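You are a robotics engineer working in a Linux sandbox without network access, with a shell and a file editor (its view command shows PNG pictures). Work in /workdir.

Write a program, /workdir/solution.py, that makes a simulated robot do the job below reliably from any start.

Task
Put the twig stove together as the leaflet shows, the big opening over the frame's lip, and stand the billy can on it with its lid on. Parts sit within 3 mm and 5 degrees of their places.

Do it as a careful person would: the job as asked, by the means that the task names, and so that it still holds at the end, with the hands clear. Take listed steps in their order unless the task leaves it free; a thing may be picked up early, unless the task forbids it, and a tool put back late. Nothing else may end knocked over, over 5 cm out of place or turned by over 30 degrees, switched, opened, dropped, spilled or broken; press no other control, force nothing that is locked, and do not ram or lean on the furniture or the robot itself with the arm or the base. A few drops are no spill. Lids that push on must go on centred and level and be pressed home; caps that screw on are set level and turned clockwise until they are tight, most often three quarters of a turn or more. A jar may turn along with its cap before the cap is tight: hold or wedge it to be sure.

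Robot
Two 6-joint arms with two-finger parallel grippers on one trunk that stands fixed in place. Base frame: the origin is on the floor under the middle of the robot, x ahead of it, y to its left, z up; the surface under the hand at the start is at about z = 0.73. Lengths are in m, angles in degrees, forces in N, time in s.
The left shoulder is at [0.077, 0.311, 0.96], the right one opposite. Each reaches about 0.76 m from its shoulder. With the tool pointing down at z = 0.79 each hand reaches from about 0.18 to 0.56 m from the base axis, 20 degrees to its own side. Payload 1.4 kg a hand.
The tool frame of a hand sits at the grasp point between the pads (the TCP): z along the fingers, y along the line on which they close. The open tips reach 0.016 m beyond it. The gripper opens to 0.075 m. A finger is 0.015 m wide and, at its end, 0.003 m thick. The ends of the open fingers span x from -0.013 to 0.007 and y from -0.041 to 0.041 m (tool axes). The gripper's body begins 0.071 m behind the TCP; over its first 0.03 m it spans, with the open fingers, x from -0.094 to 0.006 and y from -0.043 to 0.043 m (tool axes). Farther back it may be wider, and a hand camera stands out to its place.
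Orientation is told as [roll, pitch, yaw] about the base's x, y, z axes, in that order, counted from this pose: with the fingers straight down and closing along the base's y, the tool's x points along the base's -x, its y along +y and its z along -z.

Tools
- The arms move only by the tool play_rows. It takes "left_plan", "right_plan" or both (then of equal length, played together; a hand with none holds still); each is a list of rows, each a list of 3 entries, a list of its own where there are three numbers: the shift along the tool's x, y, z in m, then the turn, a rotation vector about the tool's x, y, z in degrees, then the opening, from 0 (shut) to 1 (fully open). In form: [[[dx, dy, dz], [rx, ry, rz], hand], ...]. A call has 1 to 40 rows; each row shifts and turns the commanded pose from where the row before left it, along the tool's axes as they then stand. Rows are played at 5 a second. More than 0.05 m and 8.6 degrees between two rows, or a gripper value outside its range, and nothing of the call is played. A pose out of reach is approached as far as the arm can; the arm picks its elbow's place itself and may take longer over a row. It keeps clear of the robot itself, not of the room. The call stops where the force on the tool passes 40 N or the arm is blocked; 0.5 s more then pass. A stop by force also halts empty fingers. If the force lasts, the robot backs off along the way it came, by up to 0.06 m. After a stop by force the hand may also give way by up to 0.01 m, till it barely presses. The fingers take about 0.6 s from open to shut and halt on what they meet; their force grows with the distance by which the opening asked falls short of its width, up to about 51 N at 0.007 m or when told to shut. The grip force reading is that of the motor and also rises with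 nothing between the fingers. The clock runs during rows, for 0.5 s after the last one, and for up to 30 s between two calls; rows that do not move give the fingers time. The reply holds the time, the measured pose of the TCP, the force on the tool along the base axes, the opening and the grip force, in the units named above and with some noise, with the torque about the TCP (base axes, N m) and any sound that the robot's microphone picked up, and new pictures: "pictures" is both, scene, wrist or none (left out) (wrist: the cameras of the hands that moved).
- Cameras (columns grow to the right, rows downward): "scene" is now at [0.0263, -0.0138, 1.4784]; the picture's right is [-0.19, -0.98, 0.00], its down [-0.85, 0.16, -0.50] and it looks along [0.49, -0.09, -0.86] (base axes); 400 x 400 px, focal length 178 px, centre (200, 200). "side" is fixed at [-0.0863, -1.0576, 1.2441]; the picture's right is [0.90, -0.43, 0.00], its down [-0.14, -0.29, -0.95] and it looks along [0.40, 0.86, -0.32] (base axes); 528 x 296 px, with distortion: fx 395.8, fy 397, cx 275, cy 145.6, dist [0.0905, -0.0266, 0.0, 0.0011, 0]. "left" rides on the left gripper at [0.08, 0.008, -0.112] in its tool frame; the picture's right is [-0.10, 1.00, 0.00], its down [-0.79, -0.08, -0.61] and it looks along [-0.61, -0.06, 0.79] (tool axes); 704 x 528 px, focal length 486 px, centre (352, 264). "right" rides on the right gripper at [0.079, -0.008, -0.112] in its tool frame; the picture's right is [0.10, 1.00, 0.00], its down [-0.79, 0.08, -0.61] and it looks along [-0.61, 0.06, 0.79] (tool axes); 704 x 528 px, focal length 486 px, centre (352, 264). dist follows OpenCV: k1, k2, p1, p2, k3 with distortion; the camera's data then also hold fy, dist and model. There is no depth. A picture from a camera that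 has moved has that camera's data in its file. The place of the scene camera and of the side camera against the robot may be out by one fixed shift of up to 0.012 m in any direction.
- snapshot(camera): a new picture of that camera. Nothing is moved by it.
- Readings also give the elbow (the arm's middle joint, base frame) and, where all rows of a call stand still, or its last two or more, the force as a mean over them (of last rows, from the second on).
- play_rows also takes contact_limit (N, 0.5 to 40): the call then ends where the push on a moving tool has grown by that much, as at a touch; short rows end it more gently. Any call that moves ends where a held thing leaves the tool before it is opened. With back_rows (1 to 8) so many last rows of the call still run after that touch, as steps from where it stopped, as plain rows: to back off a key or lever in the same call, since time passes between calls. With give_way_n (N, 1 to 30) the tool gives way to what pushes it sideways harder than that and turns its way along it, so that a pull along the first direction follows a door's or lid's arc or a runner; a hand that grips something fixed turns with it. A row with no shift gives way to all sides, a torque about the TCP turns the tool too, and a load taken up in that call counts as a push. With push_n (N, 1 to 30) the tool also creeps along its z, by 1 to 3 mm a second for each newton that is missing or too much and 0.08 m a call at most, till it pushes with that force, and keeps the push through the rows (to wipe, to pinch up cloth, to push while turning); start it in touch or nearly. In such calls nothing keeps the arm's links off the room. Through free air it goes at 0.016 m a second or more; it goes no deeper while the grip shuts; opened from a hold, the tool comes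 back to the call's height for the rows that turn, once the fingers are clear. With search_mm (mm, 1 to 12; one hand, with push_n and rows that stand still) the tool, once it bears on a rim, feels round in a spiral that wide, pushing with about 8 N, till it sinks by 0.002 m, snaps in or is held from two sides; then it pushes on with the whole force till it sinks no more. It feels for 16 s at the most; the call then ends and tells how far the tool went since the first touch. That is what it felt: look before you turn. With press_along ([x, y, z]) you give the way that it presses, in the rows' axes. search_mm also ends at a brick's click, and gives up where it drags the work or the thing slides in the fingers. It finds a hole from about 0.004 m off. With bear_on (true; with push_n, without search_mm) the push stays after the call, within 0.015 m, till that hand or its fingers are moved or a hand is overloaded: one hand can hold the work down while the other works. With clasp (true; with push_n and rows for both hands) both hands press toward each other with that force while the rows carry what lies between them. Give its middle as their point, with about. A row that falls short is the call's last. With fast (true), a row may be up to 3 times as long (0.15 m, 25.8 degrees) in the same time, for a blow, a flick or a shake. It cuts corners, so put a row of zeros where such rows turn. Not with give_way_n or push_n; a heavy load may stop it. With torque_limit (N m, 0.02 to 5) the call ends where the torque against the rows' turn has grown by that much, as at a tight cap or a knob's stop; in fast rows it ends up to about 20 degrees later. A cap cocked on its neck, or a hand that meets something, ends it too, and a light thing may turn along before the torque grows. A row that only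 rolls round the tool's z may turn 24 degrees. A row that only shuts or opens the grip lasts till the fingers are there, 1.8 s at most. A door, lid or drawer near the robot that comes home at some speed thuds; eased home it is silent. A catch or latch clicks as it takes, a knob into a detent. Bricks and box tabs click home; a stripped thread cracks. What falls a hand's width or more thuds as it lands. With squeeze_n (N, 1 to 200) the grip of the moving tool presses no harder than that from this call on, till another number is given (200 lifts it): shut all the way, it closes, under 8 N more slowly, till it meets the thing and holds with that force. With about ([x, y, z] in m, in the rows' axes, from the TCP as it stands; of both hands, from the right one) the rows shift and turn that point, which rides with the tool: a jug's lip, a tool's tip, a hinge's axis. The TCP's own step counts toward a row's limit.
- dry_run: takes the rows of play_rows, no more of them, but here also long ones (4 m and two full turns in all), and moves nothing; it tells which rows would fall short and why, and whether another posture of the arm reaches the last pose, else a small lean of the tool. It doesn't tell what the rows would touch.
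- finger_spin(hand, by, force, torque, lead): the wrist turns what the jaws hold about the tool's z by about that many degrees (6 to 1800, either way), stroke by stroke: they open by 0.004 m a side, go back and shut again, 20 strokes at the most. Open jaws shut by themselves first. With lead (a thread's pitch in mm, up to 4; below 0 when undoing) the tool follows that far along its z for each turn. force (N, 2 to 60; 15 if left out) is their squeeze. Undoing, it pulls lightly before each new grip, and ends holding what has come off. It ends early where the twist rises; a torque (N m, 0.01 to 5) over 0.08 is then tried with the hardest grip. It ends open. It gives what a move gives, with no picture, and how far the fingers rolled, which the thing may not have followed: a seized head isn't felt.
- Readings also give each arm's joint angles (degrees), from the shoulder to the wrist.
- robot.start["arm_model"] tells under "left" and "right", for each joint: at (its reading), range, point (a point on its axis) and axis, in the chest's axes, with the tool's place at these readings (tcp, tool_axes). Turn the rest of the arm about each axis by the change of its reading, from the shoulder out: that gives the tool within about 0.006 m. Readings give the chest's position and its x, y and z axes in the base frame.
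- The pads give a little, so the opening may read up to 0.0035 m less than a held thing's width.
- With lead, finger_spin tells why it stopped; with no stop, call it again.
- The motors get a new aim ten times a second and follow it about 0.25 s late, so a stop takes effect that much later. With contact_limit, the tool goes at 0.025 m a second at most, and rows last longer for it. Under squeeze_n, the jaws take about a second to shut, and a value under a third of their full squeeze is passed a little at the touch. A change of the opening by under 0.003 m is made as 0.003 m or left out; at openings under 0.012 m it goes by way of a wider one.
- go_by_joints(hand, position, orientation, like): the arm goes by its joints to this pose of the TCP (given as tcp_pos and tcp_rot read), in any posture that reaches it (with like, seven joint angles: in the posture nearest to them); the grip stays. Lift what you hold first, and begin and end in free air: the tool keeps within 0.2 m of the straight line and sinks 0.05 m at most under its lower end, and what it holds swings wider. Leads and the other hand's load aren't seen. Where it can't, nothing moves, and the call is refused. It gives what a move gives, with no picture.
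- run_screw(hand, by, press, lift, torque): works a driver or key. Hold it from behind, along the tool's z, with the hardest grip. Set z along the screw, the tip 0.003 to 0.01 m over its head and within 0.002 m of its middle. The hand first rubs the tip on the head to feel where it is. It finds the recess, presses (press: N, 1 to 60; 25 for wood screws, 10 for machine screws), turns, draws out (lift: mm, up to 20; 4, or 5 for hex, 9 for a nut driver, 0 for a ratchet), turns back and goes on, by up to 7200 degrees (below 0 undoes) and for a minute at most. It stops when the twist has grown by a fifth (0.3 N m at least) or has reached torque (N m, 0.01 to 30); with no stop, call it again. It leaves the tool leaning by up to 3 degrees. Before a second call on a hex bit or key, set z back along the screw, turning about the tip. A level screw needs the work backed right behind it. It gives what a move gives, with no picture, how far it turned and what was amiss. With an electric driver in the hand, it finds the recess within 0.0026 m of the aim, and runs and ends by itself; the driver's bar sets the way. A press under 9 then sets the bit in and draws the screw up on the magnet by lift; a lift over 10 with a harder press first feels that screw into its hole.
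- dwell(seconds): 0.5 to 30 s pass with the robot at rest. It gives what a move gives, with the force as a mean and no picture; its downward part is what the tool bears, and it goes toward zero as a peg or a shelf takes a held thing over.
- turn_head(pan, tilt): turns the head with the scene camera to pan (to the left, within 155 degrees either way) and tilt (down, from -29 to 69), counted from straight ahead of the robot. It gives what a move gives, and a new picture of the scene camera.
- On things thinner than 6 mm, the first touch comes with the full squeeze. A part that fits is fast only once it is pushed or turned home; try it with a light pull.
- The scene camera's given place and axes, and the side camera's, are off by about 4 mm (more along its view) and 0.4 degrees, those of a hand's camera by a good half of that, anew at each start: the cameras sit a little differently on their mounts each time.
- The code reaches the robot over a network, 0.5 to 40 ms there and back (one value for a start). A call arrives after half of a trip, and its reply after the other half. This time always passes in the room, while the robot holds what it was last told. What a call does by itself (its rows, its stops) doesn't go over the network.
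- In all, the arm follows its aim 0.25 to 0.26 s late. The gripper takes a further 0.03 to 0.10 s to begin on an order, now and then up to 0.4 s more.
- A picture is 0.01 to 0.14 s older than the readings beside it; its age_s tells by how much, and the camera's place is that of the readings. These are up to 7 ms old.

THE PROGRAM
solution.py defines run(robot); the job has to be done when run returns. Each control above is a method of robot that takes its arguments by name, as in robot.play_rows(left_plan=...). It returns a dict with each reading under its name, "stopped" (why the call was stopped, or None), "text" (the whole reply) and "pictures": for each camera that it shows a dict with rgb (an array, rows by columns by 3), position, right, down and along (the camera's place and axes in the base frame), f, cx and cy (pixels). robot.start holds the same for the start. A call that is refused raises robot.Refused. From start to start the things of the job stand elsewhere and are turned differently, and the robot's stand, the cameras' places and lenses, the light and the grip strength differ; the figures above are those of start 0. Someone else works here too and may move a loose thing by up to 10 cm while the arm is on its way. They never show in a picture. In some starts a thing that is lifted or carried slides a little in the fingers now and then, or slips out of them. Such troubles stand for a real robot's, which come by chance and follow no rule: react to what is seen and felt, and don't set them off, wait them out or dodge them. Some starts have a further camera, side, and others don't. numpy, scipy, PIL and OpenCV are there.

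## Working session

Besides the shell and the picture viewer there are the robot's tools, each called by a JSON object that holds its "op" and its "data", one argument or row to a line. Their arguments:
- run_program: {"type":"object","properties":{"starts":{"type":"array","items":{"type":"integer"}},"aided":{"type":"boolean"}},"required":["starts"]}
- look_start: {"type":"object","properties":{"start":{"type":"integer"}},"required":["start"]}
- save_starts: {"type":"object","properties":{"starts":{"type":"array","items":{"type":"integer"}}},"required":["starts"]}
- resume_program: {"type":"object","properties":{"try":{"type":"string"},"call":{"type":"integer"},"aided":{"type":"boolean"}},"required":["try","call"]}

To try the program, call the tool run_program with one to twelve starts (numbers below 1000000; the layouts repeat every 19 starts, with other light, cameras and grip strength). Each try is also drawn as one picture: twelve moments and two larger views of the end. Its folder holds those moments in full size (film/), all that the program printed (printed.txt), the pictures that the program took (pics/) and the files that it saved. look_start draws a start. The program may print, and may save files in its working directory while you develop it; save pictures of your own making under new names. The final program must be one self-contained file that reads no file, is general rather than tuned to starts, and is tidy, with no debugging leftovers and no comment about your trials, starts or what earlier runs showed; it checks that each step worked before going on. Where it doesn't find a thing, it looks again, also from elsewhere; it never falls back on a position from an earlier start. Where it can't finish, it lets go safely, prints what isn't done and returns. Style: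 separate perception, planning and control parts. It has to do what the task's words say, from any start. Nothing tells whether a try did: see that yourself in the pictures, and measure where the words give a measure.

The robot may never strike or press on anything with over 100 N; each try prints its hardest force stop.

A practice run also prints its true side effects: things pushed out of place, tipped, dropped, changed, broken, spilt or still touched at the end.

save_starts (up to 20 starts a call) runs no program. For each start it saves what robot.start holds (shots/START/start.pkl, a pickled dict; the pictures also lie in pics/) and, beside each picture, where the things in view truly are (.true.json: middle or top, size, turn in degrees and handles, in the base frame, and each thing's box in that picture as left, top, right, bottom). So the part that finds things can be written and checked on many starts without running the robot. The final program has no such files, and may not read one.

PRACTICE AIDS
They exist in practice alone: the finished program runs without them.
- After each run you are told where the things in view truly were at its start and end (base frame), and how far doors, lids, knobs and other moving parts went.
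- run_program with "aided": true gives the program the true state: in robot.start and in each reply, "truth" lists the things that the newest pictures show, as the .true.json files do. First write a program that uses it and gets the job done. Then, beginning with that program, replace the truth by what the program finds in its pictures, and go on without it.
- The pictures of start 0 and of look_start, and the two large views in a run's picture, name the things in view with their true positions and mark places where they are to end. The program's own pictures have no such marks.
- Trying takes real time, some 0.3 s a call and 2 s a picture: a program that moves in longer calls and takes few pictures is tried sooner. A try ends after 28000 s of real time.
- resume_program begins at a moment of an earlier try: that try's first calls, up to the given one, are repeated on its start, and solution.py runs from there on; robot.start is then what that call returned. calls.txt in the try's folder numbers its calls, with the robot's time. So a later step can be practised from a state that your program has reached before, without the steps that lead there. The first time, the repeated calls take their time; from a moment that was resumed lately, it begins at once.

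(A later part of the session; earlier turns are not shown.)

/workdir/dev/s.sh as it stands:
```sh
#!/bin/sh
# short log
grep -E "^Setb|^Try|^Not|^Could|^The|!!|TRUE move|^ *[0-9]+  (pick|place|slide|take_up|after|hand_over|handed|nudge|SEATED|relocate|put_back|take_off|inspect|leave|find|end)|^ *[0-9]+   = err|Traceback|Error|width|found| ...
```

{"op": "run_program", "data": {
  "starts": [72,73,91,92,62,63,64,65,66,67,68,70],
  "aided": true
}}

```text
start 72: the program ran to its end; ended at 1158 s after 560 calls; force stops 1, the hardest at 40 N; side effects: none; picture: runs/033_start72/film.png
truly, at the start (base frame, m): stove frame middle [0.64, -0.028, 0.78], turned -71.0 degrees; fire grate middle [0.543, -0.188, 0.749], turned -83.0 degrees; feed plate middle [0.409, 0.166, 0.786], turned -73.0 degrees; vent plate middle [0.456, 0.181, 0.786], turned -73.0 degrees; vent plate middle [0.504, 0.195, 0.786], turned -73.0 degrees; vent plate middle [0.552, 0.21, 0.786], turned -73.0 degrees; pot bar middle [0.456, 0.008, 0.747], turned -98.0 degrees; pot bar middle [0.497, 0.003, 0.747], turned -98.0 degrees; billy can middle [0.662, -0.198, 0.764], turned -89.0 degrees; billy lid middle [0.397, -0.282, 0.745], turned 20.0 degrees; flower head middle [0.407, 0.475, 0.738], turned -86.0 degrees; flower head middle [0.407, 0.41, 0.738], turned -95.0 degrees; flower head middle [0.47, 0.475, 0.738], turned 93.0 degrees; flower head middle [0.47, 0.41, 0.738], turned -86.0 degrees; cell tray middle [0.455, 0.615, 0.739], turned -92.0 degrees; flower head middle [0.533, 0.475, 0.738], turned -95.0 degrees
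truly, at the end (base frame, m): stove frame middle [0.587, 0.007, 0.78], turned 142.0 degrees; fire grate middle [0.575, -0.006, 0.761], turned 142.0 degrees; feed plate middle [0.608, 0.034, 0.792], turned -38.0 degrees; vent plate middle [0.616, -0.039, 0.792], turned 52.0 degrees; vent plate middle [0.544, -0.047, 0.792], turned -38.0 degrees; vent plate middle [0.535, 0.025, 0.792], turned 52.0 degrees; pot bar middle [0.561, -0.026, 0.843], turned -39.0 degrees; pot bar middle [0.591, 0.011, 0.843], turned -39.0 degrees; billy can middle [0.558, 0.006, 0.892], turned 141.0 degrees; billy lid middle [0.573, -0.007, 0.934], turned 60.0 degrees; flower head middle [0.407, 0.41, 0.738], turned -95.0 degrees; flower head middle [0.407, 0.475, 0.738], turned -86.0 degrees; flower head middle [0.47, 0.41, 0.738], turned -86.0 degrees; flower head middle [0.47, 0.475, 0.738], turned 93.0 degrees; flower head middle [0.533, 0.41, 0.738], turned 93.0 degrees; flower head middle [0.533, 0.475, 0.738], turned -95.0 degrees
Setback: the left arm was stopped (stopped in row 21 (left hand): the force on the tool passed its limit at 40 N (the readings are from after the stop); the commanded pose is now the measured one).
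The stove is built.

start 73: the program ran to its end; ended at 1140 s after 574 calls; force stops 0; side effects: none; picture: runs/033_start73/film.png
truly, at the start (base frame, m): stove frame middle [0.648, 0.09, 0.78], turned -84.0 degrees; fire grate middle [0.478, -0.074, 0.749], turned -50.0 degrees; feed plate middle [0.446, 0.271, 0.786], turned -83.0 degrees; vent plate middle [0.495, 0.277, 0.786], turned -83.0 degrees; vent plate middle [0.545, 0.283, 0.786], turned -83.0 degrees; vent plate middle [0.595, 0.289, 0.786], turned -83.0 degrees; pot bar middle [0.414, 0.115, 0.747], turned -102.0 degrees; pot bar middle [0.455, 0.106, 0.747], turned -102.0 degrees; billy can middle [0.671, -0.091, 0.764], turned -136.0 degrees; billy lid middle [0.509, -0.219, 0.745], turned 87.0 degrees; plate holder middle [0.522, 0.28, 0.741], turned -83.0 degrees; flower head middle [0.407, 0.51, 0.738], turned -95.0 degrees; bar rest middle [0.434, 0.11, 0.738], turned -102.0 degrees; flower head middle [0.47, 0.51, 0.738], turned -86.0 degrees; flower head middle [0.533, 0.51, 0.738], turned 93.0 degrees; flower head middle [0.47, 0.575, 0.738], turned 93.0 degrees
truly, at the end (base frame, m): stove frame middle [0.508, -0.022, 0.78], turned 96.0 degrees; fire grate middle [0.489, -0.025, 0.761], turned -84.0 degrees; feed plate middle [0.542, -0.019, 0.792], turned -84.0 degrees; vent plate middle [0.494, -0.075, 0.792], turned 6.0 degrees; vent plate middle [0.484, 0.028, 0.792], turned 6.0 degrees; vent plate middle [0.438, -0.028, 0.792], turned -84.0 degrees; pot bar middle [0.465, -0.027, 0.843], turned -84.0 degrees; pot bar middle [0.513, -0.022, 0.843], turned -84.0 degrees; billy can middle [0.489, -0.002, 0.892], turned 95.0 degrees; billy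 lid middle [0.491, -0.024, 0.934], turned 124.0 degrees; flower head middle [0.407, 0.51, 0.738], turned -95.0 degrees; plate holder middle [0.522, 0.257, 0.741], turned -73.0 degrees; drier end middle [0.642, 0.492, 0.828], turned -90.0 degrees; bar rest middle [0.427, 0.119, 0.738], turned -103.0 degrees; drier end middle [0.642, 0.548, 0.828], turned 90.0 degrees; cell tray middle [0.455, 0.715, 0.739], turned -92.0 degrees
Setback: the frame is not where it was.
Setback: the right arm does not reach that far.
The stove is built.

start 91: the program ran to its end; ended at 539 s after 164 calls; force stops 0; side effects: none; picture: runs/033_start91/film.png
truly, at the start (base frame, m): stove frame middle [0.64, -0.028, 0.78], turned -71.0 degrees; fire grate middle [0.543, -0.188, 0.749], turned -83.0 degrees; feed plate middle [0.409, 0.166, 0.786], turned -73.0 degrees; vent plate middle [0.456, 0.181, 0.786], turned -73.0 degrees; vent plate middle [0.504, 0.195, 0.786], turned -73.0 degrees; vent plate middle [0.552, 0.21, 0.786], turned -73.0 degrees; pot bar middle [0.456, 0.008, 0.747], turned -98.0 degrees; pot bar middle [0.497, 0.003, 0.747], turned -98.0 degrees; billy can middle [0.662, -0.198, 0.764], turned -89.0 degrees; billy lid middle [0.397, -0.282, 0.745], turned 20.0 degrees; bar rest middle [0.476, 0.005, 0.738], turned -98.0 degrees; flower head middle [0.407, 0.475, 0.738], turned -86.0 degrees; flower head middle [0.407, 0.41, 0.738], turned -95.0 degrees; flower head middle [0.47, 0.475, 0.738], turned 93.0 degrees; flower head middle [0.47, 0.41, 0.738], turned -86.0 degrees; cell tray middle [0.455, 0.615, 0.739], turned -92.0 degrees
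truly, at the end (base frame, m): stove frame middle [0.551, -0.037, 0.78], turned -36.0 degrees; fire grate middle [0.561, -0.022, 0.761], turned -36.0 degrees; feed plate middle [0.408, 0.165, 0.786], turned -73.0 degrees; vent plate middle [0.604, -0.054, 0.792], turned -126.0 degrees; vent plate middle [0.593, 0.019, 0.792], turned -36.0 degrees; vent plate middle [0.552, 0.209, 0.786], turned -73.0 degrees; pot bar middle [0.431, 0.026, 0.747], turned -116.0 degrees; pot bar middle [0.469, 0.009, 0.747], turned -116.0 degrees; billy can middle [0.662, -0.198, 0.764], turned -89.0 degrees; billy lid middle [0.397, -0.282, 0.745], turned 20.0 degrees; flower head middle [0.407, 0.41, 0.738], turned -95.0 degrees; flower head middle [0.407, 0.475, 0.738], turned -86.0 degrees; flower head middle [0.47, 0.41, 0.738], turned -86.0 degrees; flower head middle [0.47, 0.475, 0.738], turned 93.0 degrees; flower head middle [0.533, 0.41, 0.738], turned 93.0 degrees; flower head middle [0.533, 0.475, 0.738], turned -95.0 degrees
Setback: no arm can take the vent plate to its place.
Setback: no arm can take the vent plate to its place.
Setback: no arm can take the vent plate to its place.
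Setback: no arm can take the vent plate to its place.
Setback: no arm can take the vent plate to its place.
Setback: no arm can take the vent plate to its place.
Setback: no arm can take the vent plate to its place.
Setback: no arm can take the vent plate to its place.
Setback: no arm can take the vent plate to its place.
Setback: no arm can take the vent plate to its place.
Setback: no arm can take the vent plate to its place.
Setback: no arm can take the vent plate to its place.
Setback: no arm can take the vent plate to its place.
Setback: no arm can take the vent plate to its place.
Setback: no arm can take the vent plate to its place.
Setback: no arm can take the vent plate to its place.
Setback: no arm can take the vent plate to its place.
Setback: no arm can take the vent plate to its place.
Setback: no arm can take the vent plate to its place.
Setback: no arm can take the vent plate to its place.
Setback: no arm can take the vent plate to its place.
Setback: no arm can take the vent plate to its place.
Setback: no arm can take the vent plate to its place.
Setback: no arm can take the vent plate to its place.
Setback: no arm can take the vent plate to its place.
Setback: no arm can take the vent plate to its place.
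Setback: no arm can take the vent plate to its place.
Setback: no arm can take the vent plate to its place.
Setback: no arm can take the vent plate to its place.
Setback: no arm can take the vent plate to its place.
Setback: no arm can take the vent plate to its place.
Setback: no arm can take the vent plate to its place.
Setback: no arm can take the vent plate to its place.
Setback: no arm can take the vent plate to its place.
Setback: no arm can take the vent plate to its place.
Setback: no arm can take the vent plate to its place.
Not done; not in place: vent plate, feed plate, pot bar, pot bar, billy can, lid.

start 92: the program ran to its end; ended at 994 s after 553 calls; force stops 0; side effects: none; picture: runs/033_start92/film.png
truly, at the start (base frame, m): stove frame middle [0.648, 0.09, 0.78], turned -84.0 degrees; fire grate middle [0.478, -0.074, 0.749], turned -50.0 degrees; feed plate middle [0.446, 0.271, 0.786], turned -83.0 degrees; vent plate middle [0.495, 0.277, 0.786], turned -83.0 degrees; vent plate middle [0.545, 0.283, 0.786], turned -83.0 degrees; vent plate middle [0.595, 0.289, 0.786], turned -83.0 degrees; pot bar middle [0.414, 0.115, 0.747], turned -102.0 degrees; pot bar middle [0.455, 0.106, 0.747], turned -102.0 degrees; billy can middle [0.671, -0.091, 0.764], turned -136.0 degrees; billy lid middle [0.509, -0.219, 0.745], turned 87.0 degrees; flower head middle [0.407, 0.51, 0.738], turned -95.0 degrees; flower head middle [0.407, 0.575, 0.738], turned -86.0 degrees; flower head middle [0.47, 0.51, 0.738], turned -86.0 degrees; flower head middle [0.47, 0.575, 0.738], turned 93.0 degrees; flower head middle [0.533, 0.51, 0.738], turned 93.0 degrees; tasting dish middle [0.592, -0.617, 0.741], turned -93.0 degrees
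truly, at the end (base frame, m): stove frame middle [0.51, -0.013, 0.78], turned -168.0 degrees; fire grate middle [0.514, -0.032, 0.761], turned 12.0 degrees; feed plate middle [0.503, 0.02, 0.792], turned 12.0 degrees; vent plate middle [0.525, -0.082, 0.792], turned 12.0 degrees; vent plate middle [0.565, -0.02, 0.792], turned -79.0 degrees; vent plate middle [0.463, -0.041, 0.792], turned -78.0 degrees; pot bar middle [0.519, -0.054, 0.843], turned -168.0 degrees; pot bar middle [0.508, -0.007, 0.843], turned -168.0 degrees; billy can middle [0.495, -0.034, 0.892], turned -169.0 degrees; billy lid middle [0.514, -0.029, 0.934], turned 120.0 degrees; flower head middle [0.407, 0.51, 0.738], turned -95.0 degrees; flower head middle [0.47, 0.51, 0.738], turned -86.0 degrees; plate holder middle [0.517, 0.272, 0.741], turned -75.0 degrees; flower head middle [0.533, 0.51, 0.738], turned 93.0 degrees; flower head middle [0.533, 0.575, 0.738], turned -95.0 degrees; drier end middle [0.642, 0.492, 0.828], turned -90.0 degrees
Setback: the vent plate does not go in.
The stove is built.

start 62: the program ran to its end; ended at 1778 s after 890 calls; force stops 0; side effects: none; picture: runs/033_start62/film.png
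truly, at the start (base frame, m): stove frame middle [0.578, -0.038, 0.78], turned 129.0 degrees; fire grate middle [0.401, -0.109, 0.749], turned -88.0 degrees; feed plate middle [0.481, 0.231, 0.786], turned -80.0 degrees; vent plate middle [0.53, 0.24, 0.786], turned -80.0 degrees; vent plate middle [0.579, 0.249, 0.786], turned -80.0 degrees; vent plate middle [0.629, 0.258, 0.786], turned -80.0 degrees; pot bar middle [0.349, 0.046, 0.747], turned -96.0 degrees; pot bar middle [0.391, 0.042, 0.747], turned -96.0 degrees; billy can middle [0.554, -0.241, 0.764], turned -106.0 degrees; billy lid middle [0.406, -0.257, 0.745], turned 93.0 degrees; flower head middle [0.357, 0.46, 0.738], turned -95.0 degrees; flower head middle [0.357, 0.525, 0.738], turned -86.0 degrees; flower head middle [0.42, 0.46, 0.738], turned -86.0 degrees; flower head middle [0.42, 0.525, 0.738], turned 93.0 degrees; flower head middle [0.483, 0.46, 0.738], turned 93.0 degrees; flower head middle [0.483, 0.525, 0.738], turned -95.0 degrees
truly, at the end (base frame, m): stove frame middle [0.514, 0.036, 0.78], turned 104.0 degrees; fire grate middle [0.497, 0.032, 0.761], turned -76.0 degrees; feed plate middle [0.547, 0.044, 0.792], turned -76.0 degrees; vent plate middle [0.51, -0.019, 0.792], turned 14.0 degrees; vent plate middle [0.483, 0.082, 0.792], turned 14.0 degrees; vent plate middle [0.446, 0.019, 0.792], turned -76.0 degrees; pot bar middle [0.521, 0.037, 0.843], turned -75.0 degrees; pot bar middle [0.473, 0.025, 0.843], turned -75.0 degrees; billy can middle [0.493, 0.052, 0.892], turned 105.0 degrees; billy lid middle [0.499, 0.033, 0.934], turned 136.0 degrees; flower head middle [0.357, 0.46, 0.738], turned -95.0 degrees; flower head middle [0.357, 0.525, 0.738], turned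 -86.0 degrees; flower head middle [0.42, 0.46, 0.738], turned -86.0 degrees; flower head middle [0.42, 0.525, 0.738], turned 93.0 degrees; flower head middle [0.483, 0.46, 0.738], turned 93.0 degrees; flower head middle [0.483, 0.525, 0.738], turned -95.0 degrees
Setback: the right arm does not reach that far.
Setback: the right arm does not reach that far.
Setback: the right arm does not reach that far.
Setback: the right arm does not reach that far.
Setback: the right arm does not reach that far.
The stove is built.

start 63: the program ran to its end; ended at 878 s after 463 calls; force stops 0; side effects: none; picture: runs/033_start63/film.png
truly, at the start (base frame, m): stove frame middle [0.532, -0.053, 0.78], turned -80.0 degrees; fire grate middle [0.375, -0.254, 0.749], turned 66.0 degrees; feed plate middle [0.474, 0.194, 0.786], turned -128.0 degrees; vent plate middle [0.513, 0.163, 0.786], turned -128.0 degrees; vent plate middle [0.552, 0.132, 0.786], turned -128.0 degrees; vent plate middle [0.592, 0.102, 0.786], turned -128.0 degrees; pot bar middle [0.354, -0.079, 0.747], turned -79.0 degrees; pot bar middle [0.395, -0.071, 0.747], turned -79.0 degrees; billy can middle [0.511, -0.249, 0.764], turned -91.0 degrees; billy lid middle [0.479, -0.394, 0.745], turned 77.0 degrees; bar rest middle [0.374, -0.075, 0.738], turned -79.0 degrees; flower head middle [0.307, 0.425, 0.738], turned -86.0 degrees; flower head middle [0.307, 0.36, 0.738], turned -95.0 degrees; flower head middle [0.37, 0.425, 0.738], turned 93.0 degrees; flower head middle [0.37, 0.36, 0.738], turned -86.0 degrees; cell tray middle [0.355, 0.565, 0.739], turned -92.0 degrees
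truly, at the end (base frame, m): stove frame middle [0.494, -0.031, 0.78], turned -130.0 degrees; fire grate middle [0.507, -0.043, 0.761], turned 50.0 degrees; feed plate middle [0.468, -0.009, 0.792], turned -130.0 degrees; vent plate middle [0.475, -0.082, 0.792], turned 140.0 degrees; vent plate middle [0.548, -0.076, 0.792], turned -130.0 degrees; vent plate middle [0.542, -0.002, 0.792], turned 140.0 degrees; pot bar middle [0.526, -0.059, 0.843], turned -130.0 degrees; pot bar middle [0.49, -0.026, 0.843], turned -130.0 degrees; billy can middle [0.493, -0.058, 0.892], turned -130.0 degrees; billy lid middle [0.506, -0.042, 0.934], turned 168.0 degrees; flower head middle [0.307, 0.425, 0.738], turned -86.0 degrees; flower head middle [0.307, 0.36, 0.738], turned -95.0 degrees; flower head middle [0.37, 0.425, 0.738], turned 93.0 degrees; flower head middle [0.37, 0.36, 0.738], turned -86.0 degrees; flower head middle [0.433, 0.425, 0.738], turned -95.0 degrees; flower head middle [0.433, 0.36, 0.738], turned 93.0 degrees
Setback: the billy can is not seated.
The stove is built.

start 64: the program ran to its end; ended at 897 s after 458 calls; force stops 0; side effects: none; picture: runs/033_start64/film.png
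truly, at the start (base frame, m): stove frame middle [0.528, 0.004, 0.78], turned -146.0 degrees; fire grate middle [0.431, -0.194, 0.749], turned -66.0 degrees; feed plate middle [0.425, 0.195, 0.786], turned -87.0 degrees; vent plate middle [0.475, 0.198, 0.786], turned -87.0 degrees; vent plate middle [0.525, 0.2, 0.786], turned -87.0 degrees; vent plate middle [0.575, 0.203, 0.786], turned -87.0 degrees; pot bar middle [0.305, 0.003, 0.747], turned -79.0 degrees; pot bar middle [0.346, 0.012, 0.747], turned -79.0 degrees; billy can middle [0.589, -0.193, 0.764], turned 174.0 degrees; billy lid middle [0.44, -0.324, 0.745], turned 5.0 degrees; flower head middle [0.307, 0.475, 0.738], turned -86.0 degrees; flower head middle [0.307, 0.41, 0.738], turned -95.0 degrees; flower head middle [0.37, 0.475, 0.738], turned 93.0 degrees; flower head middle [0.37, 0.41, 0.738], turned -86.0 degrees; bar rest middle [0.325, 0.008, 0.738], turned -79.0 degrees; cell tray middle [0.355, 0.615, 0.739], turned -92.0 degrees
truly, at the end (base frame, m): stove frame middle [0.446, 0.015, 0.78], turned -180.0 degrees; fire grate middle [0.446, -0.004, 0.761], turned 0.0 degrees; feed plate middle [0.445, 0.049, 0.792], turned 0.0 degrees; vent plate middle [0.446, -0.055, 0.792], turned 0.0 degrees; vent plate middle [0.394, -0.004, 0.792], turned -90.0 degrees; vent plate middle [0.498, -0.003, 0.792], turned -90.0 degrees; pot bar middle [0.446, -0.028, 0.843], turned -180.0 degrees; pot bar middle [0.445, 0.02, 0.843], turned 0.0 degrees; billy can middle [0.426, -0.003, 0.892], turned -180.0 degrees; billy lid middle [0.447, -0.003, 0.934], turned 123.0 degrees; flower head middle [0.307, 0.41, 0.738], turned -95.0 degrees; flower head middle [0.307, 0.475, 0.738], turned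 -86.0 degrees; flower head middle [0.37, 0.41, 0.738], turned -86.0 degrees; flower head middle [0.37, 0.475, 0.738], turned 93.0 degrees; flower head middle [0.433, 0.41, 0.738], turned 93.0 degrees; flower head middle [0.433, 0.475, 0.738], turned -95.0 degrees
Setback: the frame is not where it was.
Setback: the billy can is not seated.
The stove is built.

start 65: the program ran to its end; ended at 875 s after 437 calls; force stops 0; side effects: none; picture: runs/033_start65/film.png
truly, at the start (base frame, m): stove frame middle [0.493, 0.111, 0.78], turned -88.0 degrees; fire grate middle [0.361, -0.056, 0.749], turned -21.0 degrees; feed plate middle [0.371, 0.32, 0.786], turned -101.0 degrees; vent plate middle [0.421, 0.311, 0.786], turned -101.0 degrees; vent plate middle [0.47, 0.302, 0.786], turned -101.0 degrees; vent plate middle [0.519, 0.292, 0.786], turned -101.0 degrees; pot bar middle [0.323, 0.147, 0.747], turned -107.0 degrees; pot bar middle [0.363, 0.134, 0.747], turned -107.0 degrees; billy can middle [0.496, -0.14, 0.764], turned 80.0 degrees; billy lid middle [0.359, -0.212, 0.745], turned 77.0 degrees; flower head middle [0.307, 0.51, 0.738], turned -95.0 degrees; flower head middle [0.307, 0.575, 0.738], turned -86.0 degrees; flower head middle [0.37, 0.51, 0.738], turned -86.0 degrees; flower head middle [0.37, 0.575, 0.738], turned 93.0 degrees; bar rest middle [0.343, 0.14, 0.738], turned -107.0 degrees; flower head middle [0.433, 0.51, 0.738], turned 93.0 degrees
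truly, at the end (base frame, m): stove frame middle [0.48, 0.098, 0.78], turned -74.0 degrees; fire grate middle [0.497, 0.103, 0.761], turned 106.0 degrees; feed plate middle [0.447, 0.089, 0.792], turned -74.0 degrees; vent plate middle [0.512, 0.053, 0.792], turned -164.0 degrees; vent plate middle [0.547, 0.117, 0.792], turned 106.0 degrees; vent plate middle [0.483, 0.153, 0.792], turned -164.0 degrees; pot bar middle [0.52, 0.11, 0.843], turned -74.0 degrees; pot bar middle [0.474, 0.096, 0.843], turned -74.0 degrees; billy can middle [0.502, 0.083, 0.892], turned -74.0 degrees; billy lid middle [0.497, 0.104, 0.934], turned 22.0 degrees; flower head middle [0.307, 0.51, 0.738], turned -95.0 degrees; flower head middle [0.37, 0.51, 0.738], turned -86.0 degrees; flower head middle [0.307, 0.575, 0.738], turned -86.0 degrees; flower head middle [0.37, 0.575, 0.738], turned 93.0 degrees; flower head middle [0.433, 0.51, 0.738], turned 93.0 degrees; drier end middle [0.542, 0.492, 0.828], turned -90.0 degrees
Setback: the right arm does not reach that far.
The stove is built.

start 66: the program ran to its end; ended at 251 s after 81 calls; force stops 0; side effects: none; picture: runs/033_start66/film.png
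truly, at the start (base frame, m): stove frame middle [0.499, -0.004, 0.78], turned -87.0 degrees; fire grate middle [0.356, -0.158, 0.749], turned 22.0 degrees; feed plate middle [0.408, 0.182, 0.786], turned -81.0 degrees; vent plate middle [0.458, 0.19, 0.786], turned -81.0 degrees; vent plate middle [0.507, 0.198, 0.786], turned -81.0 degrees; vent plate middle [0.556, 0.205, 0.786], turned -81.0 degrees; pot bar middle [0.305, 0.164, 0.747], turned -96.0 degrees; pot bar middle [0.346, 0.159, 0.747], turned -96.0 degrees; billy can middle [0.524, -0.159, 0.764], turned 18.0 degrees; billy lid middle [0.392, -0.325, 0.745], turned 114.0 degrees; flower head middle [0.307, 0.46, 0.738], turned -95.0 degrees; flower head middle [0.307, 0.525, 0.738], turned -86.0 degrees; flower head middle [0.37, 0.46, 0.738], turned -86.0 degrees; flower head middle [0.37, 0.525, 0.738], turned 93.0 degrees; flower head middle [0.433, 0.46, 0.738], turned 93.0 degrees; flower head middle [0.433, 0.525, 0.738], turned -95.0 degrees
truly, at the end (base frame, m): stove frame middle [0.539, 0.042, 0.78], turned -87.0 degrees; fire grate middle [0.558, 0.044, 0.761], turned 93.0 degrees; feed plate middle [0.408, 0.182, 0.786], turned -81.0 degrees; vent plate middle [0.458, 0.19, 0.786], turned -81.0 degrees; vent plate middle [0.507, 0.198, 0.786], turned -81.0 degrees; vent plate middle [0.556, 0.205, 0.786], turned -81.0 degrees; pot bar middle [0.305, 0.164, 0.747], turned -96.0 degrees; pot bar middle [0.346, 0.159, 0.747], turned -96.0 degrees; billy can middle [0.524, -0.159, 0.764], turned 18.0 degrees; billy lid middle [0.392, -0.325, 0.745], turned 114.0 degrees; flower head middle [0.307, 0.46, 0.738], turned -95.0 degrees; flower head middle [0.307, 0.525, 0.738], turned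 -86.0 degrees; flower head middle [0.37, 0.46, 0.738], turned -86.0 degrees; flower head middle [0.37, 0.525, 0.738], turned 93.0 degrees; flower head middle [0.433, 0.46, 0.738], turned 93.0 degrees; flower head middle [0.433, 0.525, 0.738], turned -95.0 degrees
Setback: the frame is not where it was.
Setback: no arm can take the vent plate to its place.
Setback: no arm can take the vent plate to its place.
Setback: no arm can take the vent plate to its place.
Setback: no arm can take the vent plate to its place.
Setback: no arm can take the vent plate to its place.
Setback: no arm can take the vent plate to its place.
Setback: no arm can take the vent plate to its place.
Setback: no arm can take the vent plate to its place.
Setback: no arm can take the vent plate to its place.
Setback: no arm can take the vent plate to its place.
Setback: no arm can take the vent plate to its place.
Setback: no arm can take the vent plate to its place.
Setback: no arm can take the vent plate to its place.
Setback: no arm can take the vent plate to its place.
Setback: no arm can take the vent plate to its place.
Setback: no arm can take the vent plate to its place.
Setback: no arm can take the vent plate to its place.
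Setback: no arm can take the vent plate to its place.
Setback: no arm can take the vent plate to its place.
Setback: no arm can take the vent plate to its place.
Setback: no arm can take the vent plate to its place.
Setback: no arm can take the vent plate to its place.
Setback: no arm can take the vent plate to its place.
Setback: no arm can take the vent plate to its place.
Setback: no arm can take the vent plate to its place.
Setback: no arm can take the vent plate to its place.
Setback: no arm can take the vent plate to its place.
Setback: no arm can take the vent plate to its place.
Setback: no arm can take the vent plate to its place.
Setback: no arm can take the vent plate to its place.
Setback: no arm can take the vent plate to its place.
Setback: no arm can take the vent plate to its place.
Setback: no arm can take the vent plate to its place.
Setback: no arm can take the vent plate to its place.
Setback: no arm can take the vent plate to its place.
Setback: no arm can take the vent plate to its place.
Not done; not in place: vent plate, vent plate, vent plate, feed plate, pot bar, pot bar, billy can, lid.

start 67: the program ran to its end; ended at 3432 s after 1048 calls; force stops 0; side effects: none; picture: runs/033_start67/film.png
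truly, at the start (base frame, m): stove frame middle [0.582, -0.027, 0.78], turned 27.0 degrees; fire grate middle [0.369, -0.161, 0.749], turned -81.0 degrees; feed plate middle [0.379, 0.176, 0.786], turned -82.0 degrees; vent plate middle [0.429, 0.183, 0.786], turned -82.0 degrees; vent plate middle [0.478, 0.19, 0.786], turned -82.0 degrees; vent plate middle [0.528, 0.196, 0.786], turned -82.0 degrees; pot bar middle [0.386, -0.017, 0.747], turned -91.0 degrees; pot bar middle [0.428, -0.018, 0.747], turned -91.0 degrees; billy can middle [0.505, -0.258, 0.764], turned -92.0 degrees; billy lid middle [0.375, -0.319, 0.745], turned 33.0 degrees; plate holder middle [0.456, 0.186, 0.741], turned -82.0 degrees; bar rest middle [0.407, -0.017, 0.738], turned -91.0 degrees; flower head middle [0.357, 0.41, 0.738], turned -95.0 degrees; flower head middle [0.42, 0.41, 0.738], turned -86.0 degrees; flower head middle [0.483, 0.41, 0.738], turned 93.0 degrees; drier end middle [0.592, 0.392, 0.828], turned -90.0 degrees
truly, at the end (base frame, m): stove frame middle [0.537, 0.045, 0.78], turned 98.0 degrees; fire grate middle [0.52, 0.043, 0.761], turned -82.0 degrees; feed plate middle [0.57, 0.05, 0.792], turned -82.0 degrees; vent plate middle [0.527, -0.009, 0.792], turned 8.0 degrees; vent plate middle [0.512, 0.094, 0.792], turned 8.0 degrees; vent plate middle [0.468, 0.035, 0.792], turned -82.0 degrees; pot bar middle [0.543, 0.045, 0.843], turned -82.0 degrees; pot bar middle [0.496, 0.038, 0.843], turned -82.0 degrees; billy can middle [0.515, 0.063, 0.892], turned 99.0 degrees; billy lid middle [0.488, -0.147, 0.745], turned 82.0 degrees; flower head middle [0.357, 0.41, 0.738], turned -95.0 degrees; flower head middle [0.357, 0.475, 0.738], turned -86.0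 degrees; flower head middle [0.42, 0.41, 0.738], turned -86.0 degrees; flower head middle [0.42, 0.475, 0.738], turned 93.0 degrees; flower head middle [0.483, 0.41, 0.738], turned 93.0 degrees; flower head middle [0.483, 0.475, 0.738], turned -95.0 degrees
Setback: the billy can is not seated.
Setback: the billy can is not seated.
Setback: the right arm was stopped (stopped in row 18 (right hand): the held thing left the tool; the commanded pose is now the measured one).
Setback: the pot bar is not where it was.
Setback: the pot bar is nowhere to be seen.
Setback: the pot bar is nowhere to be seen.
Setback: the pot bar is nowhere to be seen.
Setback: the pot bar is nowhere to be seen.
Setback: the pot bar is nowhere to be seen.
Setback: the pot bar is nowhere to be seen.
Setback: the pot bar is nowhere to be seen.
Setback: the pot bar is nowhere to be seen.
Setback: the pot bar is nowhere to be seen.
Setback: the pot bar is nowhere to be seen.
Setback: the pot bar is nowhere to be seen.
Setback: the pot bar is nowhere to be seen.
Setback: the pot bar is nowhere to be seen.
Setback: the pot bar is nowhere to be seen.
Setback: the pot bar is nowhere to be seen.
Setback: the pot bar is nowhere to be seen.
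Setback: the pot bar is nowhere to be seen.
Setback: the pot bar is nowhere to be seen.
Setback: the pot bar is nowhere to be seen.
Setback: the pot bar is nowhere to be seen.
Setback: the pot bar is nowhere to be seen.
Setback: the pot bar is nowhere to be seen.
Setback: the pot bar is nowhere to be seen.
Not done; not in place: lid.

start 68: the program ran to its end; ended at 831 s after 411 calls; force stops 0; side effects: none; picture: runs/033_start68/film.png
truly, at the start (base frame, m): stove frame middle [0.496, -0.041, 0.78], turned -81.0 degrees; fire grate middle [0.408, -0.24, 0.749], turned 116.0 degrees; feed plate middle [0.4, 0.176, 0.786], turned -105.0 degrees; vent plate middle [0.449, 0.164, 0.786], turned -105.0 degrees; vent plate middle [0.497, 0.151, 0.786], turned -105.0 degrees; vent plate middle [0.545, 0.138, 0.786], turned -105.0 degrees; pot bar middle [0.289, -0.013, 0.747], turned -78.0 degrees; pot bar middle [0.33, -0.004, 0.747], turned -78.0 degrees; billy can middle [0.545, -0.239, 0.764], turned -84.0 degrees; billy lid middle [0.377, -0.385, 0.745], turned 169.0 degrees; flower head middle [0.307, 0.425, 0.738], turned -86.0 degrees; flower head middle [0.37, 0.425, 0.738], turned 93.0 degrees; flower head middle [0.307, 0.36, 0.738], turned -95.0 degrees; cell tray middle [0.355, 0.565, 0.739], turned -92.0 degrees; flower head middle [0.37, 0.36, 0.738], turned -86.0 degrees; flower head middle [0.433, 0.425, 0.738], turned -95.0 degrees
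truly, at the end (base frame, m): stove frame middle [0.469, -0.034, 0.78], turned -70.0 degrees; fire grate middle [0.486, -0.028, 0.761], turned 110.0 degrees; feed plate middle [0.437, -0.046, 0.792], turned -70.0 degrees; vent plate middle [0.469, 0.021, 0.792], turned -160.0 degrees; vent plate middle [0.535, -0.011, 0.792], turned -71.0 degrees; vent plate middle [0.504, -0.077, 0.792], turned -160.0 degrees; pot bar middle [0.509, -0.02, 0.843], turned -70.0 degrees; pot bar middle [0.465, -0.037, 0.843], turned 109.0 degrees; billy can middle [0.492, -0.048, 0.892], turned -71.0 degrees; billy lid middle [0.485, -0.028, 0.934], turned 133.0 degrees; flower head middle [0.307, 0.425, 0.738], turned -86.0 degrees; flower head middle [0.307, 0.36, 0.738], turned -95.0 degrees; flower head middle [0.37, 0.425, 0.738], turned 93.0 degrees; flower head middle [0.37, 0.36, 0.738], turned -86.0 degrees; flower head middle [0.433, 0.425, 0.738], turned -95.0 degrees; cell tray middle [0.355, 0.565, 0.739], turned -92.0 degrees
Setback: the right arm was stopped (stopped in row 7 (right hand): the held thing left the tool; the commanded pose is now the measured one).
The stove is built.

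start 70: the program ran to its end; ended at 830 s after 430 calls; force stops 0; side effects: none; picture: runs/033_start70/film.png
truly, at the start (base frame, m): stove frame middle [0.519, -0.082, 0.78], turned -97.0 degrees; fire grate middle [0.395, -0.232, 0.749], turned 79.0 degrees; feed plate middle [0.399, 0.199, 0.786], turned -125.0 degrees; vent plate middle [0.44, 0.171, 0.786], turned -125.0 degrees; vent plate middle [0.481, 0.142, 0.786], turned -125.0 degrees; vent plate middle [0.522, 0.114, 0.786], turned -125.0 degrees; pot bar middle [0.353, -0.058, 0.747], turned -84.0 degrees; pot bar middle [0.395, -0.053, 0.747], turned -84.0 degrees; billy can middle [0.571, -0.268, 0.764], turned -1.0 degrees; billy lid middle [0.408, -0.371, 0.745], turned -146.0 degrees; flower head middle [0.357, 0.425, 0.738], turned -86.0 degrees; flower head middle [0.357, 0.36, 0.738], turned -95.0 degrees; flower head middle [0.42, 0.425, 0.738], turned 93.0 degrees; flower head middle [0.42, 0.36, 0.738], turned -86.0 degrees; cell tray middle [0.405, 0.565, 0.739], turned -92.0 degrees; bar rest middle [0.374, -0.056, 0.738], turned -84.0 degrees
truly, at the end (base frame, m): stove frame middle [0.492, -0.075, 0.78], turned 167.0 degrees; fire grate middle [0.489, -0.093, 0.761], turned 167.0 degrees; feed plate middle [0.5, -0.042, 0.792], turned 167.0 degrees; vent plate middle [0.437, -0.081, 0.792], turned -103.0 degrees; vent plate middle [0.476, -0.143, 0.792], turned 167.0 degrees; vent plate middle [0.539, -0.105, 0.792], turned -103.0 degrees; pot bar middle [0.484, -0.117, 0.843], turned 166.0 degrees; pot bar middle [0.494, -0.07, 0.843], turned -14.0 degrees; billy can middle [0.469, -0.087, 0.892], turned 166.0 degrees; billy lid middle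 [0.489, -0.093, 0.934], turned 21.0 degrees; flower head middle [0.357, 0.425, 0.738], turned -86.0 degrees; flower head middle [0.357, 0.36, 0.738], turned -95.0 degrees; flower head middle [0.42, 0.425, 0.738], turned 93.0 degrees; cell tray middle [0.405, 0.565, 0.739], turned -92.0 degrees; flower head middle [0.483, 0.425, 0.738], turned -95.0 degrees; drier end middle [0.592, 0.398, 0.828], turned 90.0 degrees
The stove is built.
```

```bash
cd /workdir/dev; for s in 91 66; do echo == $s; ./s.sh 033_start$s 130 | grep -v "find \|width" | uniq | head -40; done
```

```text
== 91
 354  slide bar rest by right/pot bar m12 d[-23.2  13.1] r-18
 403   TRUE move of bar rest [-19.   9.   0.] -115.0
 405   TRUE move of bar rest [-5.  1.  0.] -116.0
 413  relocate bar rest 
 496  slide frame by right/frame m13 d[-98.   0.] r36
 529   TRUE move of stove frame [-80.  -7.   0.] -39.0
 533   TRUE move of stove frame [-9. -2.  0.] -36.0
 538  relocate frame 
 566  pick right grate tilt36
 588  place right grate  at[ 0.  0. 12.]
 684   = err [ 0.8 -0.4  0.3] [-0.1 -0.   0.1] TRUE [ 0.7 -0.   0.2] yaw 0 tilt 0 
 810  pick left vent plate tilt43
1100  place left vent plate  at[ 0. 52. 12.]
1254   = err [ 0.2 -0.2 -0.3] [-0.1 -0.  -0.1] TRUE [ 1.1 -0.   0. ] yaw 0 tilt 0 
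1363  pick right vent plate tilt56
1511  place right vent plate  at[52. -0. 12.]
1656   = err [ 0.2 -0.   0.4] [-0.1 -0.1 -0. ] TRUE [0.6 0.9 0. ] yaw 0 tilt 0 
Setback: no arm can take the vent plate to its place.
2583  leave
Not done; not in place: vent plate, feed plate, pot bar, pot bar, billy can, lid.
2604  end
== 66
 255  slide frame by right/frame m16 d[-112.   14.] r-0
 269     TRUE move of stove frame [40. 46.  0.] -87.0
Setback: the frame is not where it was.
 275  relocate frame 
 381  pick left grate tilt36
 417  place left grate  at[ 0.  0. 12.]
 529   = err [ 0.9 -0.5  0.4] [-0.  -0.1  0.2] TRUE [ 1.  -1.1  0.2] yaw 0 tilt 0 
Setback: no arm can take the vent plate to its place.
2238  leave
Not done; not in place: vent plate, vent plate, vent plate, feed plate, pot bar, pot bar, billy can, lid.
2260  end
```

```bash
cd /workdir/dev; ./s.sh 033_start67 170 | grep -v "find \|width" | uniq | sed -n '1,90p'
```

```text
 214  slide frame by left/frame m15 d[-56.  56.] r72
 255   TRUE move of stove frame [-33.  63.   1.] 96.0
 258   TRUE move of stove frame [-13.   9.  -1.] 98.0
 263  relocate frame 
 282  pick left grate tilt36
 309  place left grate  at[ 0.  0. 12.]
 419   = err [ 0.1 -0.3  0.9] [ 0.1  0.3 -0.2] TRUE [ 0.4 -0.9  0.2] yaw 0 tilt 0 
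 423  pick left vent plate tilt20
 464  place left vent plate  at[52. -0. 12.]
 602   = err [-0.4  0.   0.2] [-0.  -0.1 -0.1] TRUE [-0.9  0.1  0. ] yaw 0 tilt 0 
 602  pick left vent plate tilt36
 632  place left vent plate  at[-52.   0.  12.]
 747   = err [ 0.1 -0.2 -0. ] [ 0.  -0.1 -0.2] TRUE [ 0.6 -0.1  0. ] yaw 0 tilt 0 
 747  pick left vent plate tilt28
 783  place left vent plate  at[ 0. 52. 12.]
 903   = err [-0.5 -0.   0.4] [-0.1  0.1  0.1] TRUE [0.3 0.3 0. ] yaw 0 tilt 0 
 903  pick left feed plate tilt50
 931  place left feed plate  at[  0. -52.  12.]
1008   = err [-0.4 -0.3 -0. ] [-0.1 -0.1  0.2] TRUE [-0.4 -0.6  0. ] yaw 0 tilt 0 
1009  pick left pot bar tilt36
1041  place left pot bar  at[  0. -24. 104.]
1130   = err [ 0.2  0.2 -0.1] [ 0.6 -0.2  0. ] TRUE [-0.8  0.1  0. ] yaw 0 tilt 0 
1131  pick right pot bar tilt43
1157  place right pot bar  at[  0.  24. 104.]
1225   = err [-0.2  0.3  0.1] [-0.1 -0.1  0.1] TRUE [-0.1  0.4  0. ] yaw 0 tilt 0 
1232  slide billy can by right/billy can m16 d[-40.   0.] r30
1263  relocate billy can 
1335  pick right billy can tilt36
1353  place right billy can  at[  0.   0. 128.]
1536   = err [ 0.6  0.1 -0.3] [-0.1  0.1  7.1] TRUE [ 1.2 -0.2  0. ] yaw -68 tilt 0 [0, 0]
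Setback: the billy can is not seated.
1537  pick left billy can tilt28
1567  place left billy can  at[  0.   0. 128.]
1695   = err [-1.8 -0.6  0. ] [ 0.2  0.3 -0.4] TRUE [-1.6 -1.   0. ] yaw -81 tilt 0 [13, 13]
Setback: the billy can is not seated.
1696  pick left billy can tilt28
1728  place left billy can  at[  0.   0. 128.]
1803   = err [ 0.4 -0.7  0.6] [-0.7 -0.4 -3.2] TRUE [ 0.8 -0.6  0. ] yaw -79 tilt 0 [13, 13]
1803  inspect
1897   = err [-0.5 -0.3 -0.1] [-0.1 -0.1  0.2] TRUE [0.4 0.6 0. ] yaw 0 tilt 0 
1898  take_off billy can
1917  put_back left
1932  relocate billy can 
1944  pick left pot bar tilt50
1965  place left pot bar  at[  0. -24. 104.]
2012   = err [-0.9 -0.2 -0.1] [-0.8 -0.1 -0.3] TRUE [-0.8  0.1  0. ] yaw 0 tilt 0 
2013  pick left pot bar tilt20
2035  place left pot bar  at[  0.  24. 104.]
2106   = err [-1.6 -0.4  0.4] [ 0.4 -0.4 -0.1] TRUE [-1.2 -0.4  0. ] yaw 0 tilt 0 
2107  pick right billy can tilt36
2126  place right billy can  at[  0.   0. 128.]
2219   = err [ 0.4  0.5 -0.1] [ 0.  -0.4  0.6] TRUE [0.4 0.9 0. ] yaw 1 tilt 0 [0, 0]
2219  inspect
2252   = err [0.7 1.1 0.6] [-0.1  0.   0.7] TRUE [0.4 0.9 0. ] yaw 1 tilt 0 [0, 0]
2253  pick right lid tilt43
2267  place right lid  at[ 0.  0. 61.]
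2278    TEXT t: 1169.0 / left_tcp_pos: [0.2843, 0.4212, 1.0007] / left_tcp_rot: [1.3, -3.1, 1.3] / left_contact_force: [0.1, -0.1, 0.4] / left_moment: [0.0, 0.01, 0.01] /
2278    !! stopped in row 18 (right hand): the held thing left the tool; the commanded pose is now the measured one ['heard: thud']
Setback: the right arm was stopped (stopped in row 18 (right hand): the held thing left the tool; the commanded pose is now the measured one).
2281  relocate lid 
2290    !! rebase [-0.7 -1.7  4.2 -1.6  0.1  0.5]
2291  inspect
Setback: the pot bar is not where it was.
2311  relocate pot bar 
2360    likeliest 17
2407    likeliest 17
2455    likeliest 15
Setback: the pot bar is nowhere to be seen.
2455  relocate pot bar 
2498    likeliest 8
2532    likeliest 6
2573    likeliest 11
Setback: the pot bar is nowhere to be seen.
2573  relocate pot bar 
2613    likeliest 9
2644    likeliest 19
2684    likeliest 16
Setback: the pot bar is nowhere to be seen.
2685  relocate pot bar 
2725    likeliest 9
2760    likeliest 5
2799    likeliest 3
Setback: the pot bar is nowhere to be seen.
2799  relocate pot bar 
2843    likeliest 12
2879    likeliest 7
2929    likeliest 10
Setback: the pot bar is nowhere to be seen.
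2929  relocate pot bar 
2976    likeliest 9
```

```bash
cd /workdir/dev; T=/workdir/runs/033_start67/trace.txt; awk '$1>=1232 && $1<=1400' $T | cut -c1-170 | head -40; echo ...; awk '$1>=1500 && $1<=1567' $T | cut -c1-170 | head -30;  echo ...; awk '$1>=2278 && $1<=2330' $T | cut -c1-190 | head -30; grep -n "mark_turn" $T | cut -c1-100
```

```text
1232  slide billy can by right/billy can m16 d[-40.   0.] r30
1232   grasp right billy can tilt0
1232    hover right tilt0 30.0 373.3
1243    #82 r can:0.90n278 d3.0,0.5 | lid:0.97n133 d0.5,0.0
1245    settle 2 moves -> 1.2
1247    #83 r can:0.89n270 d0.7,0.1 | lid:0.89n109 d0.2,0.0
1250    settle 4 moves -> 0.4
1252    arrive True [-0.2  0.3  0.2]
1254    width 4.9
1260   dragged [1.1 0.6 0.2] [ 1.2 -0.6  0.2]
1263  relocate billy can 
1272   #84 l can:0.83n284 d12.1,10.9 | lid:0.87n84 d1.9,0.2
1280   #85 l mark_turn can:0.49n54 (120.4)
1289   #86 l mark_turn can:0.45n56 (None)
1303   #87 l mark_turn can:0.39n44 (None)
1310   #88 l mark_turn can:0.42n37 (None)
1321   #89 l mark_turn can:0.51n40 (-48.7)
1334   #90 l mark_turn can:0.51n54 (1.3)
1335  pick right billy can tilt36
1335   grasp right billy can tilt36
1335    hover right tilt36 30.0 373.3
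1341    #91 r can:0.74n252 d2.9,1.0 | lid:0.78n106 d1.5,0.2
1342    settle 1 moves -> 1.0
1344    #92 r can:0.77n214 d0.7,0.7 | lid:0.80n135 d0.6,0.1
1345    settle 1 moves -> 0.9
1347    arrive True [0.8 0.  0.2]
1348    width 4.7
1353   #93 r can:0.69n188 d3.0,1.3 | lid:0.80n195 d1.2,0.1
1353  place right billy can  at[  0.   0. 128.]
1353   hover right tilt35 13.5 0.0
1393   #94 l frame*:0.74n1512 d1.0,0.1 | frame:0.84n305 d1.2,0.3 | can:0.73n305 d3.5,2.7 | lid:0.53/0.53n77 d0.6,0.1 | holder:1.00n67 d0.4,0.0 | rest:0.85n77 d0.3,0.0
1397   #95 r frame*:0.73n91 d0.7,0.1 | can:0.73n188 d0.2,0.1
1397   = err [-1.2 10.7 30. ] [ 1.4  1.1 -2.6] TRUE [ 0.4  8.9 29. ] yaw -74 tilt 2 [0, 0]
1397   align right billy can frame at[  0.   0. 128.] 1.5
...
1500    #106 l frame*:0.64n1292 d0.2,0.0 | frame:0.74n333 d0.0,0.1 | can:0.71n345 d3.1,4.0 | lid:0.55/0.55n66 d1.4,0.1 | holder:1.00n67 d0.8,0.1 | rest:0.90n90 d0.4,0.1
1504    #107 r frame*:0.73n151 d1.4,0.1 | can:0.69n188 d1.1,0.5
1504    = err [2.9 1.7 5.5] [-0.2 -0.2  3.8] TRUE [3.  0.3 5. ] yaw -67 tilt 0 [0, 0]
1505    sink from [2.9 1.7 5.5] to 4: 0.5,-0.6,6.1/3.1
1513    #108 l frame*:0.67n1305 d0.2,0.0 | frame:0.76n331 d0.1,0.0 | can:0.75n343 d2.0,2.8 | lid:0.56/0.56n71 d1.2,0.2 | holder:1.00n67 d1.1,0.2 | rest:0.89n87 d0.1,0.0
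1517    #109 r frame*:0.76n161 d2.5,0.3 | can:0.73n190 d1.5,0.6
1517    = err [-1.4 -1.2  6.7] [-0.2 -0.3 -2.8] TRUE [-1.  -1.4  6. ] yaw -71 tilt 0 [0, 0]
1519    sink from [-1.4 -1.2  6.7] to 4: -1.1,-0.6,2.0/-1.0
1522    settle 3 moves -> 0.6
1526    #110 l frame*:0.67n1305 d0.1,0.0 | frame:0.76n335 d0.1,0.0 | can:0.71n345 d0.8,0.2 | lid:0.50/0.50n64 d0.3,0.0 | holder:1.00n67 d0.0,0.0 | rest:0.85n87 d0.0,0.0
1529    #111 r frame*:0.73n150 d0.5,0.1 | can:0.72n187 d0.2,0.2
1529    = err [0.3 0.5 4.5] [-0.2  0.1  0. ] TRUE [ 1.2 -0.2  4. ] yaw -68 tilt 0 [0, 0]
1532   bed True [0.2 0.5 0.3]
1534   #112 l frame*:0.67n1648 d0.2,0.0 | frame:0.74n359 d0.1,0.0 | can:0.71n358 d0.9,6.8 | lid:0.50/0.50n80 d1.3,0.1 | holder:1.00n67 d0.3,0.1 | rest:0.82n86 d0.2,0.0
1536   #113 r frame*:0.74n273 d1.5,0.2 | can:0.75n237 d0.5,0.4
1536   = err [ 0.6  0.1 -0.3] [-0.1  0.1  7.1] TRUE [ 1.2 -0.2  0. ] yaw -68 tilt 0 [0, 0]
1537  pick left billy can tilt28
1537   grasp left billy can tilt28
1537    hover left tilt28 30.0 373.3
1550    #114 l frame*:0.62/0.63n345 d1.6,0.2 | can:0.89n193 d0.4,0.2 | lid:0.66n210 d1.5,0.1
1551    settle 1 moves -> 1.4
1554    #115 l frame*:0.59/0.63n405 d0.8,0.1 | can:0.77n240 d0.9,0.1 | lid:0.68n206 d0.3,0.0
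1555    settle 1 moves -> 0.9
1558    settle 1 moves -> 1.5
1558    arrive True [ 1.7 -0.7  1. ]
1560    width 3.8
1566   #116 l can:0.73n229 d12.9,2.5 | frame*:0.62n135 d1.0,0.4 | lid:0.72n206 d0.3,0.0 | rest:0.97n38 d0.6,0.0
1567  place left billy can  at[  0.   0. 128.]
1567   hover left tilt26 13.5 0.0
...
2278    TEXT t: 1169.0 / left_tcp_pos: [0.2843, 0.4212, 1.0007] / left_tcp_rot: [1.3, -3.1, 1.3] / left_contact_force: [0.1, -0.1, 0.4] / left_moment: [0.0, 0.01, 0.01] / left_grip_width: 0.
2278    !! stopped in row 18 (right hand): the held thing left the tool; the commanded pose is now the measured one ['heard: thud']
2281  relocate lid 
2281   find lid
2290    !! rebase [-0.7 -1.7  4.2 -1.6  0.1  0.5]
2291    #207 l search lid:0.84n161 d12.4,0.2
2291    #207 l lid:0.84n161 d12.4,0.2 | lid:0.85n160 d0.6,0.1 | frame*:0.79n317 d2.1,0.2 | rest:0.97n85 d0.4,0.1
2291  inspect
2303   #208 l frame*:0.73n1612 d0.7,0.1 | frame:0.74n452 d0.3,0.1 | can:0.78n354 d0.5,0.2 | bar:0.71n49 d0.0,0.0 | bar:0.79n55 d0.0,0.0 | holder:1.00n53 d0.2,0.0 | rest:0.86n72 d0.2,0.0
2306   #209 r frame*:0.73n1561 d0.8,0.1 | frame:0.76n305 d0.5,0.1 | can:0.86n290 d0.3,0.2 | bar:0.75n65 d0.4,0.2 | bar:0.49/0.54n103 d0.5,0.6 | holder:0.89n42 d0.1,0.0 | rest:0.89n150 d0.2,0
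2309   #210 l frame*:0.71n1603 d0.0,0.0 | frame:0.76n451 d0.0,0.0 | can:0.76n352 d0.0,0.1 | bar:0.74n48 d0.0,0.0 | bar:0.91n54 d0.0,0.0 | holder:1.00n54 d0.0,0.0 | rest:0.87n72 d0.1,0.0
2311   #211 r frame*:0.72n1553 d0.0,0.0 | frame:0.76n323 d0.1,0.0 | can:0.83n290 d0.1,0.1 | bar:0.78n65 d0.0,0.1 | bar:0.44/0.36n103 (-18.5) | holder:0.90n42 d0.0,0.0 | rest:0.88n150 d0.1,0.
2311  relocate pot bar 
2316   #212 r frame*:0.58/0.58n1846 d0.4,0.0 | bar:0.48/0.48n113 (-17.6) | rest:0.95n110 d0.3,0.0
2316   find_fallen pot bar 
2326    #213 r frame*:0.77n1021 d1.6,0.2 | lid:0.88n96 d2.1,0.3 | holder:0.92n77 d0.7,0.1 | rest:0.86n82 d0.3,0.0
3:  22   #1 l mark_turn frame:0.71n57 (1.2)
4:  34   #2 r mark_turn frame:0.77n93 (0.4)
10:  58   #4 r mark_turn can:0.75n61 (0.8)
11:  69   #5 r mark_turn can:0.63n61 (0.3)
263:1280   #85 l mark_turn can:0.49n54 (120.4)
264:1289   #86 l mark_turn can:0.45n56 (None)
265:1303   #87 l mark_turn can:0.39n44 (None)
266:1310   #88 l mark_turn can:0.42n37 (None)
267:1321   #89 l mark_turn can:0.51n40 (-48.7)
268:1334   #90 l mark_turn can:0.51n54 (1.3)
425:1892   #155 l mark_turn can:0.78n33 (-64.9)
426:1897   #156 r mark_turn can:0.84n44 (0.1)
447:1944   #161 r mark_turn can:0.73n61 (-0.6)
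560:2252   #203 l mark_turn can:0.68n54 (-0.2)
```

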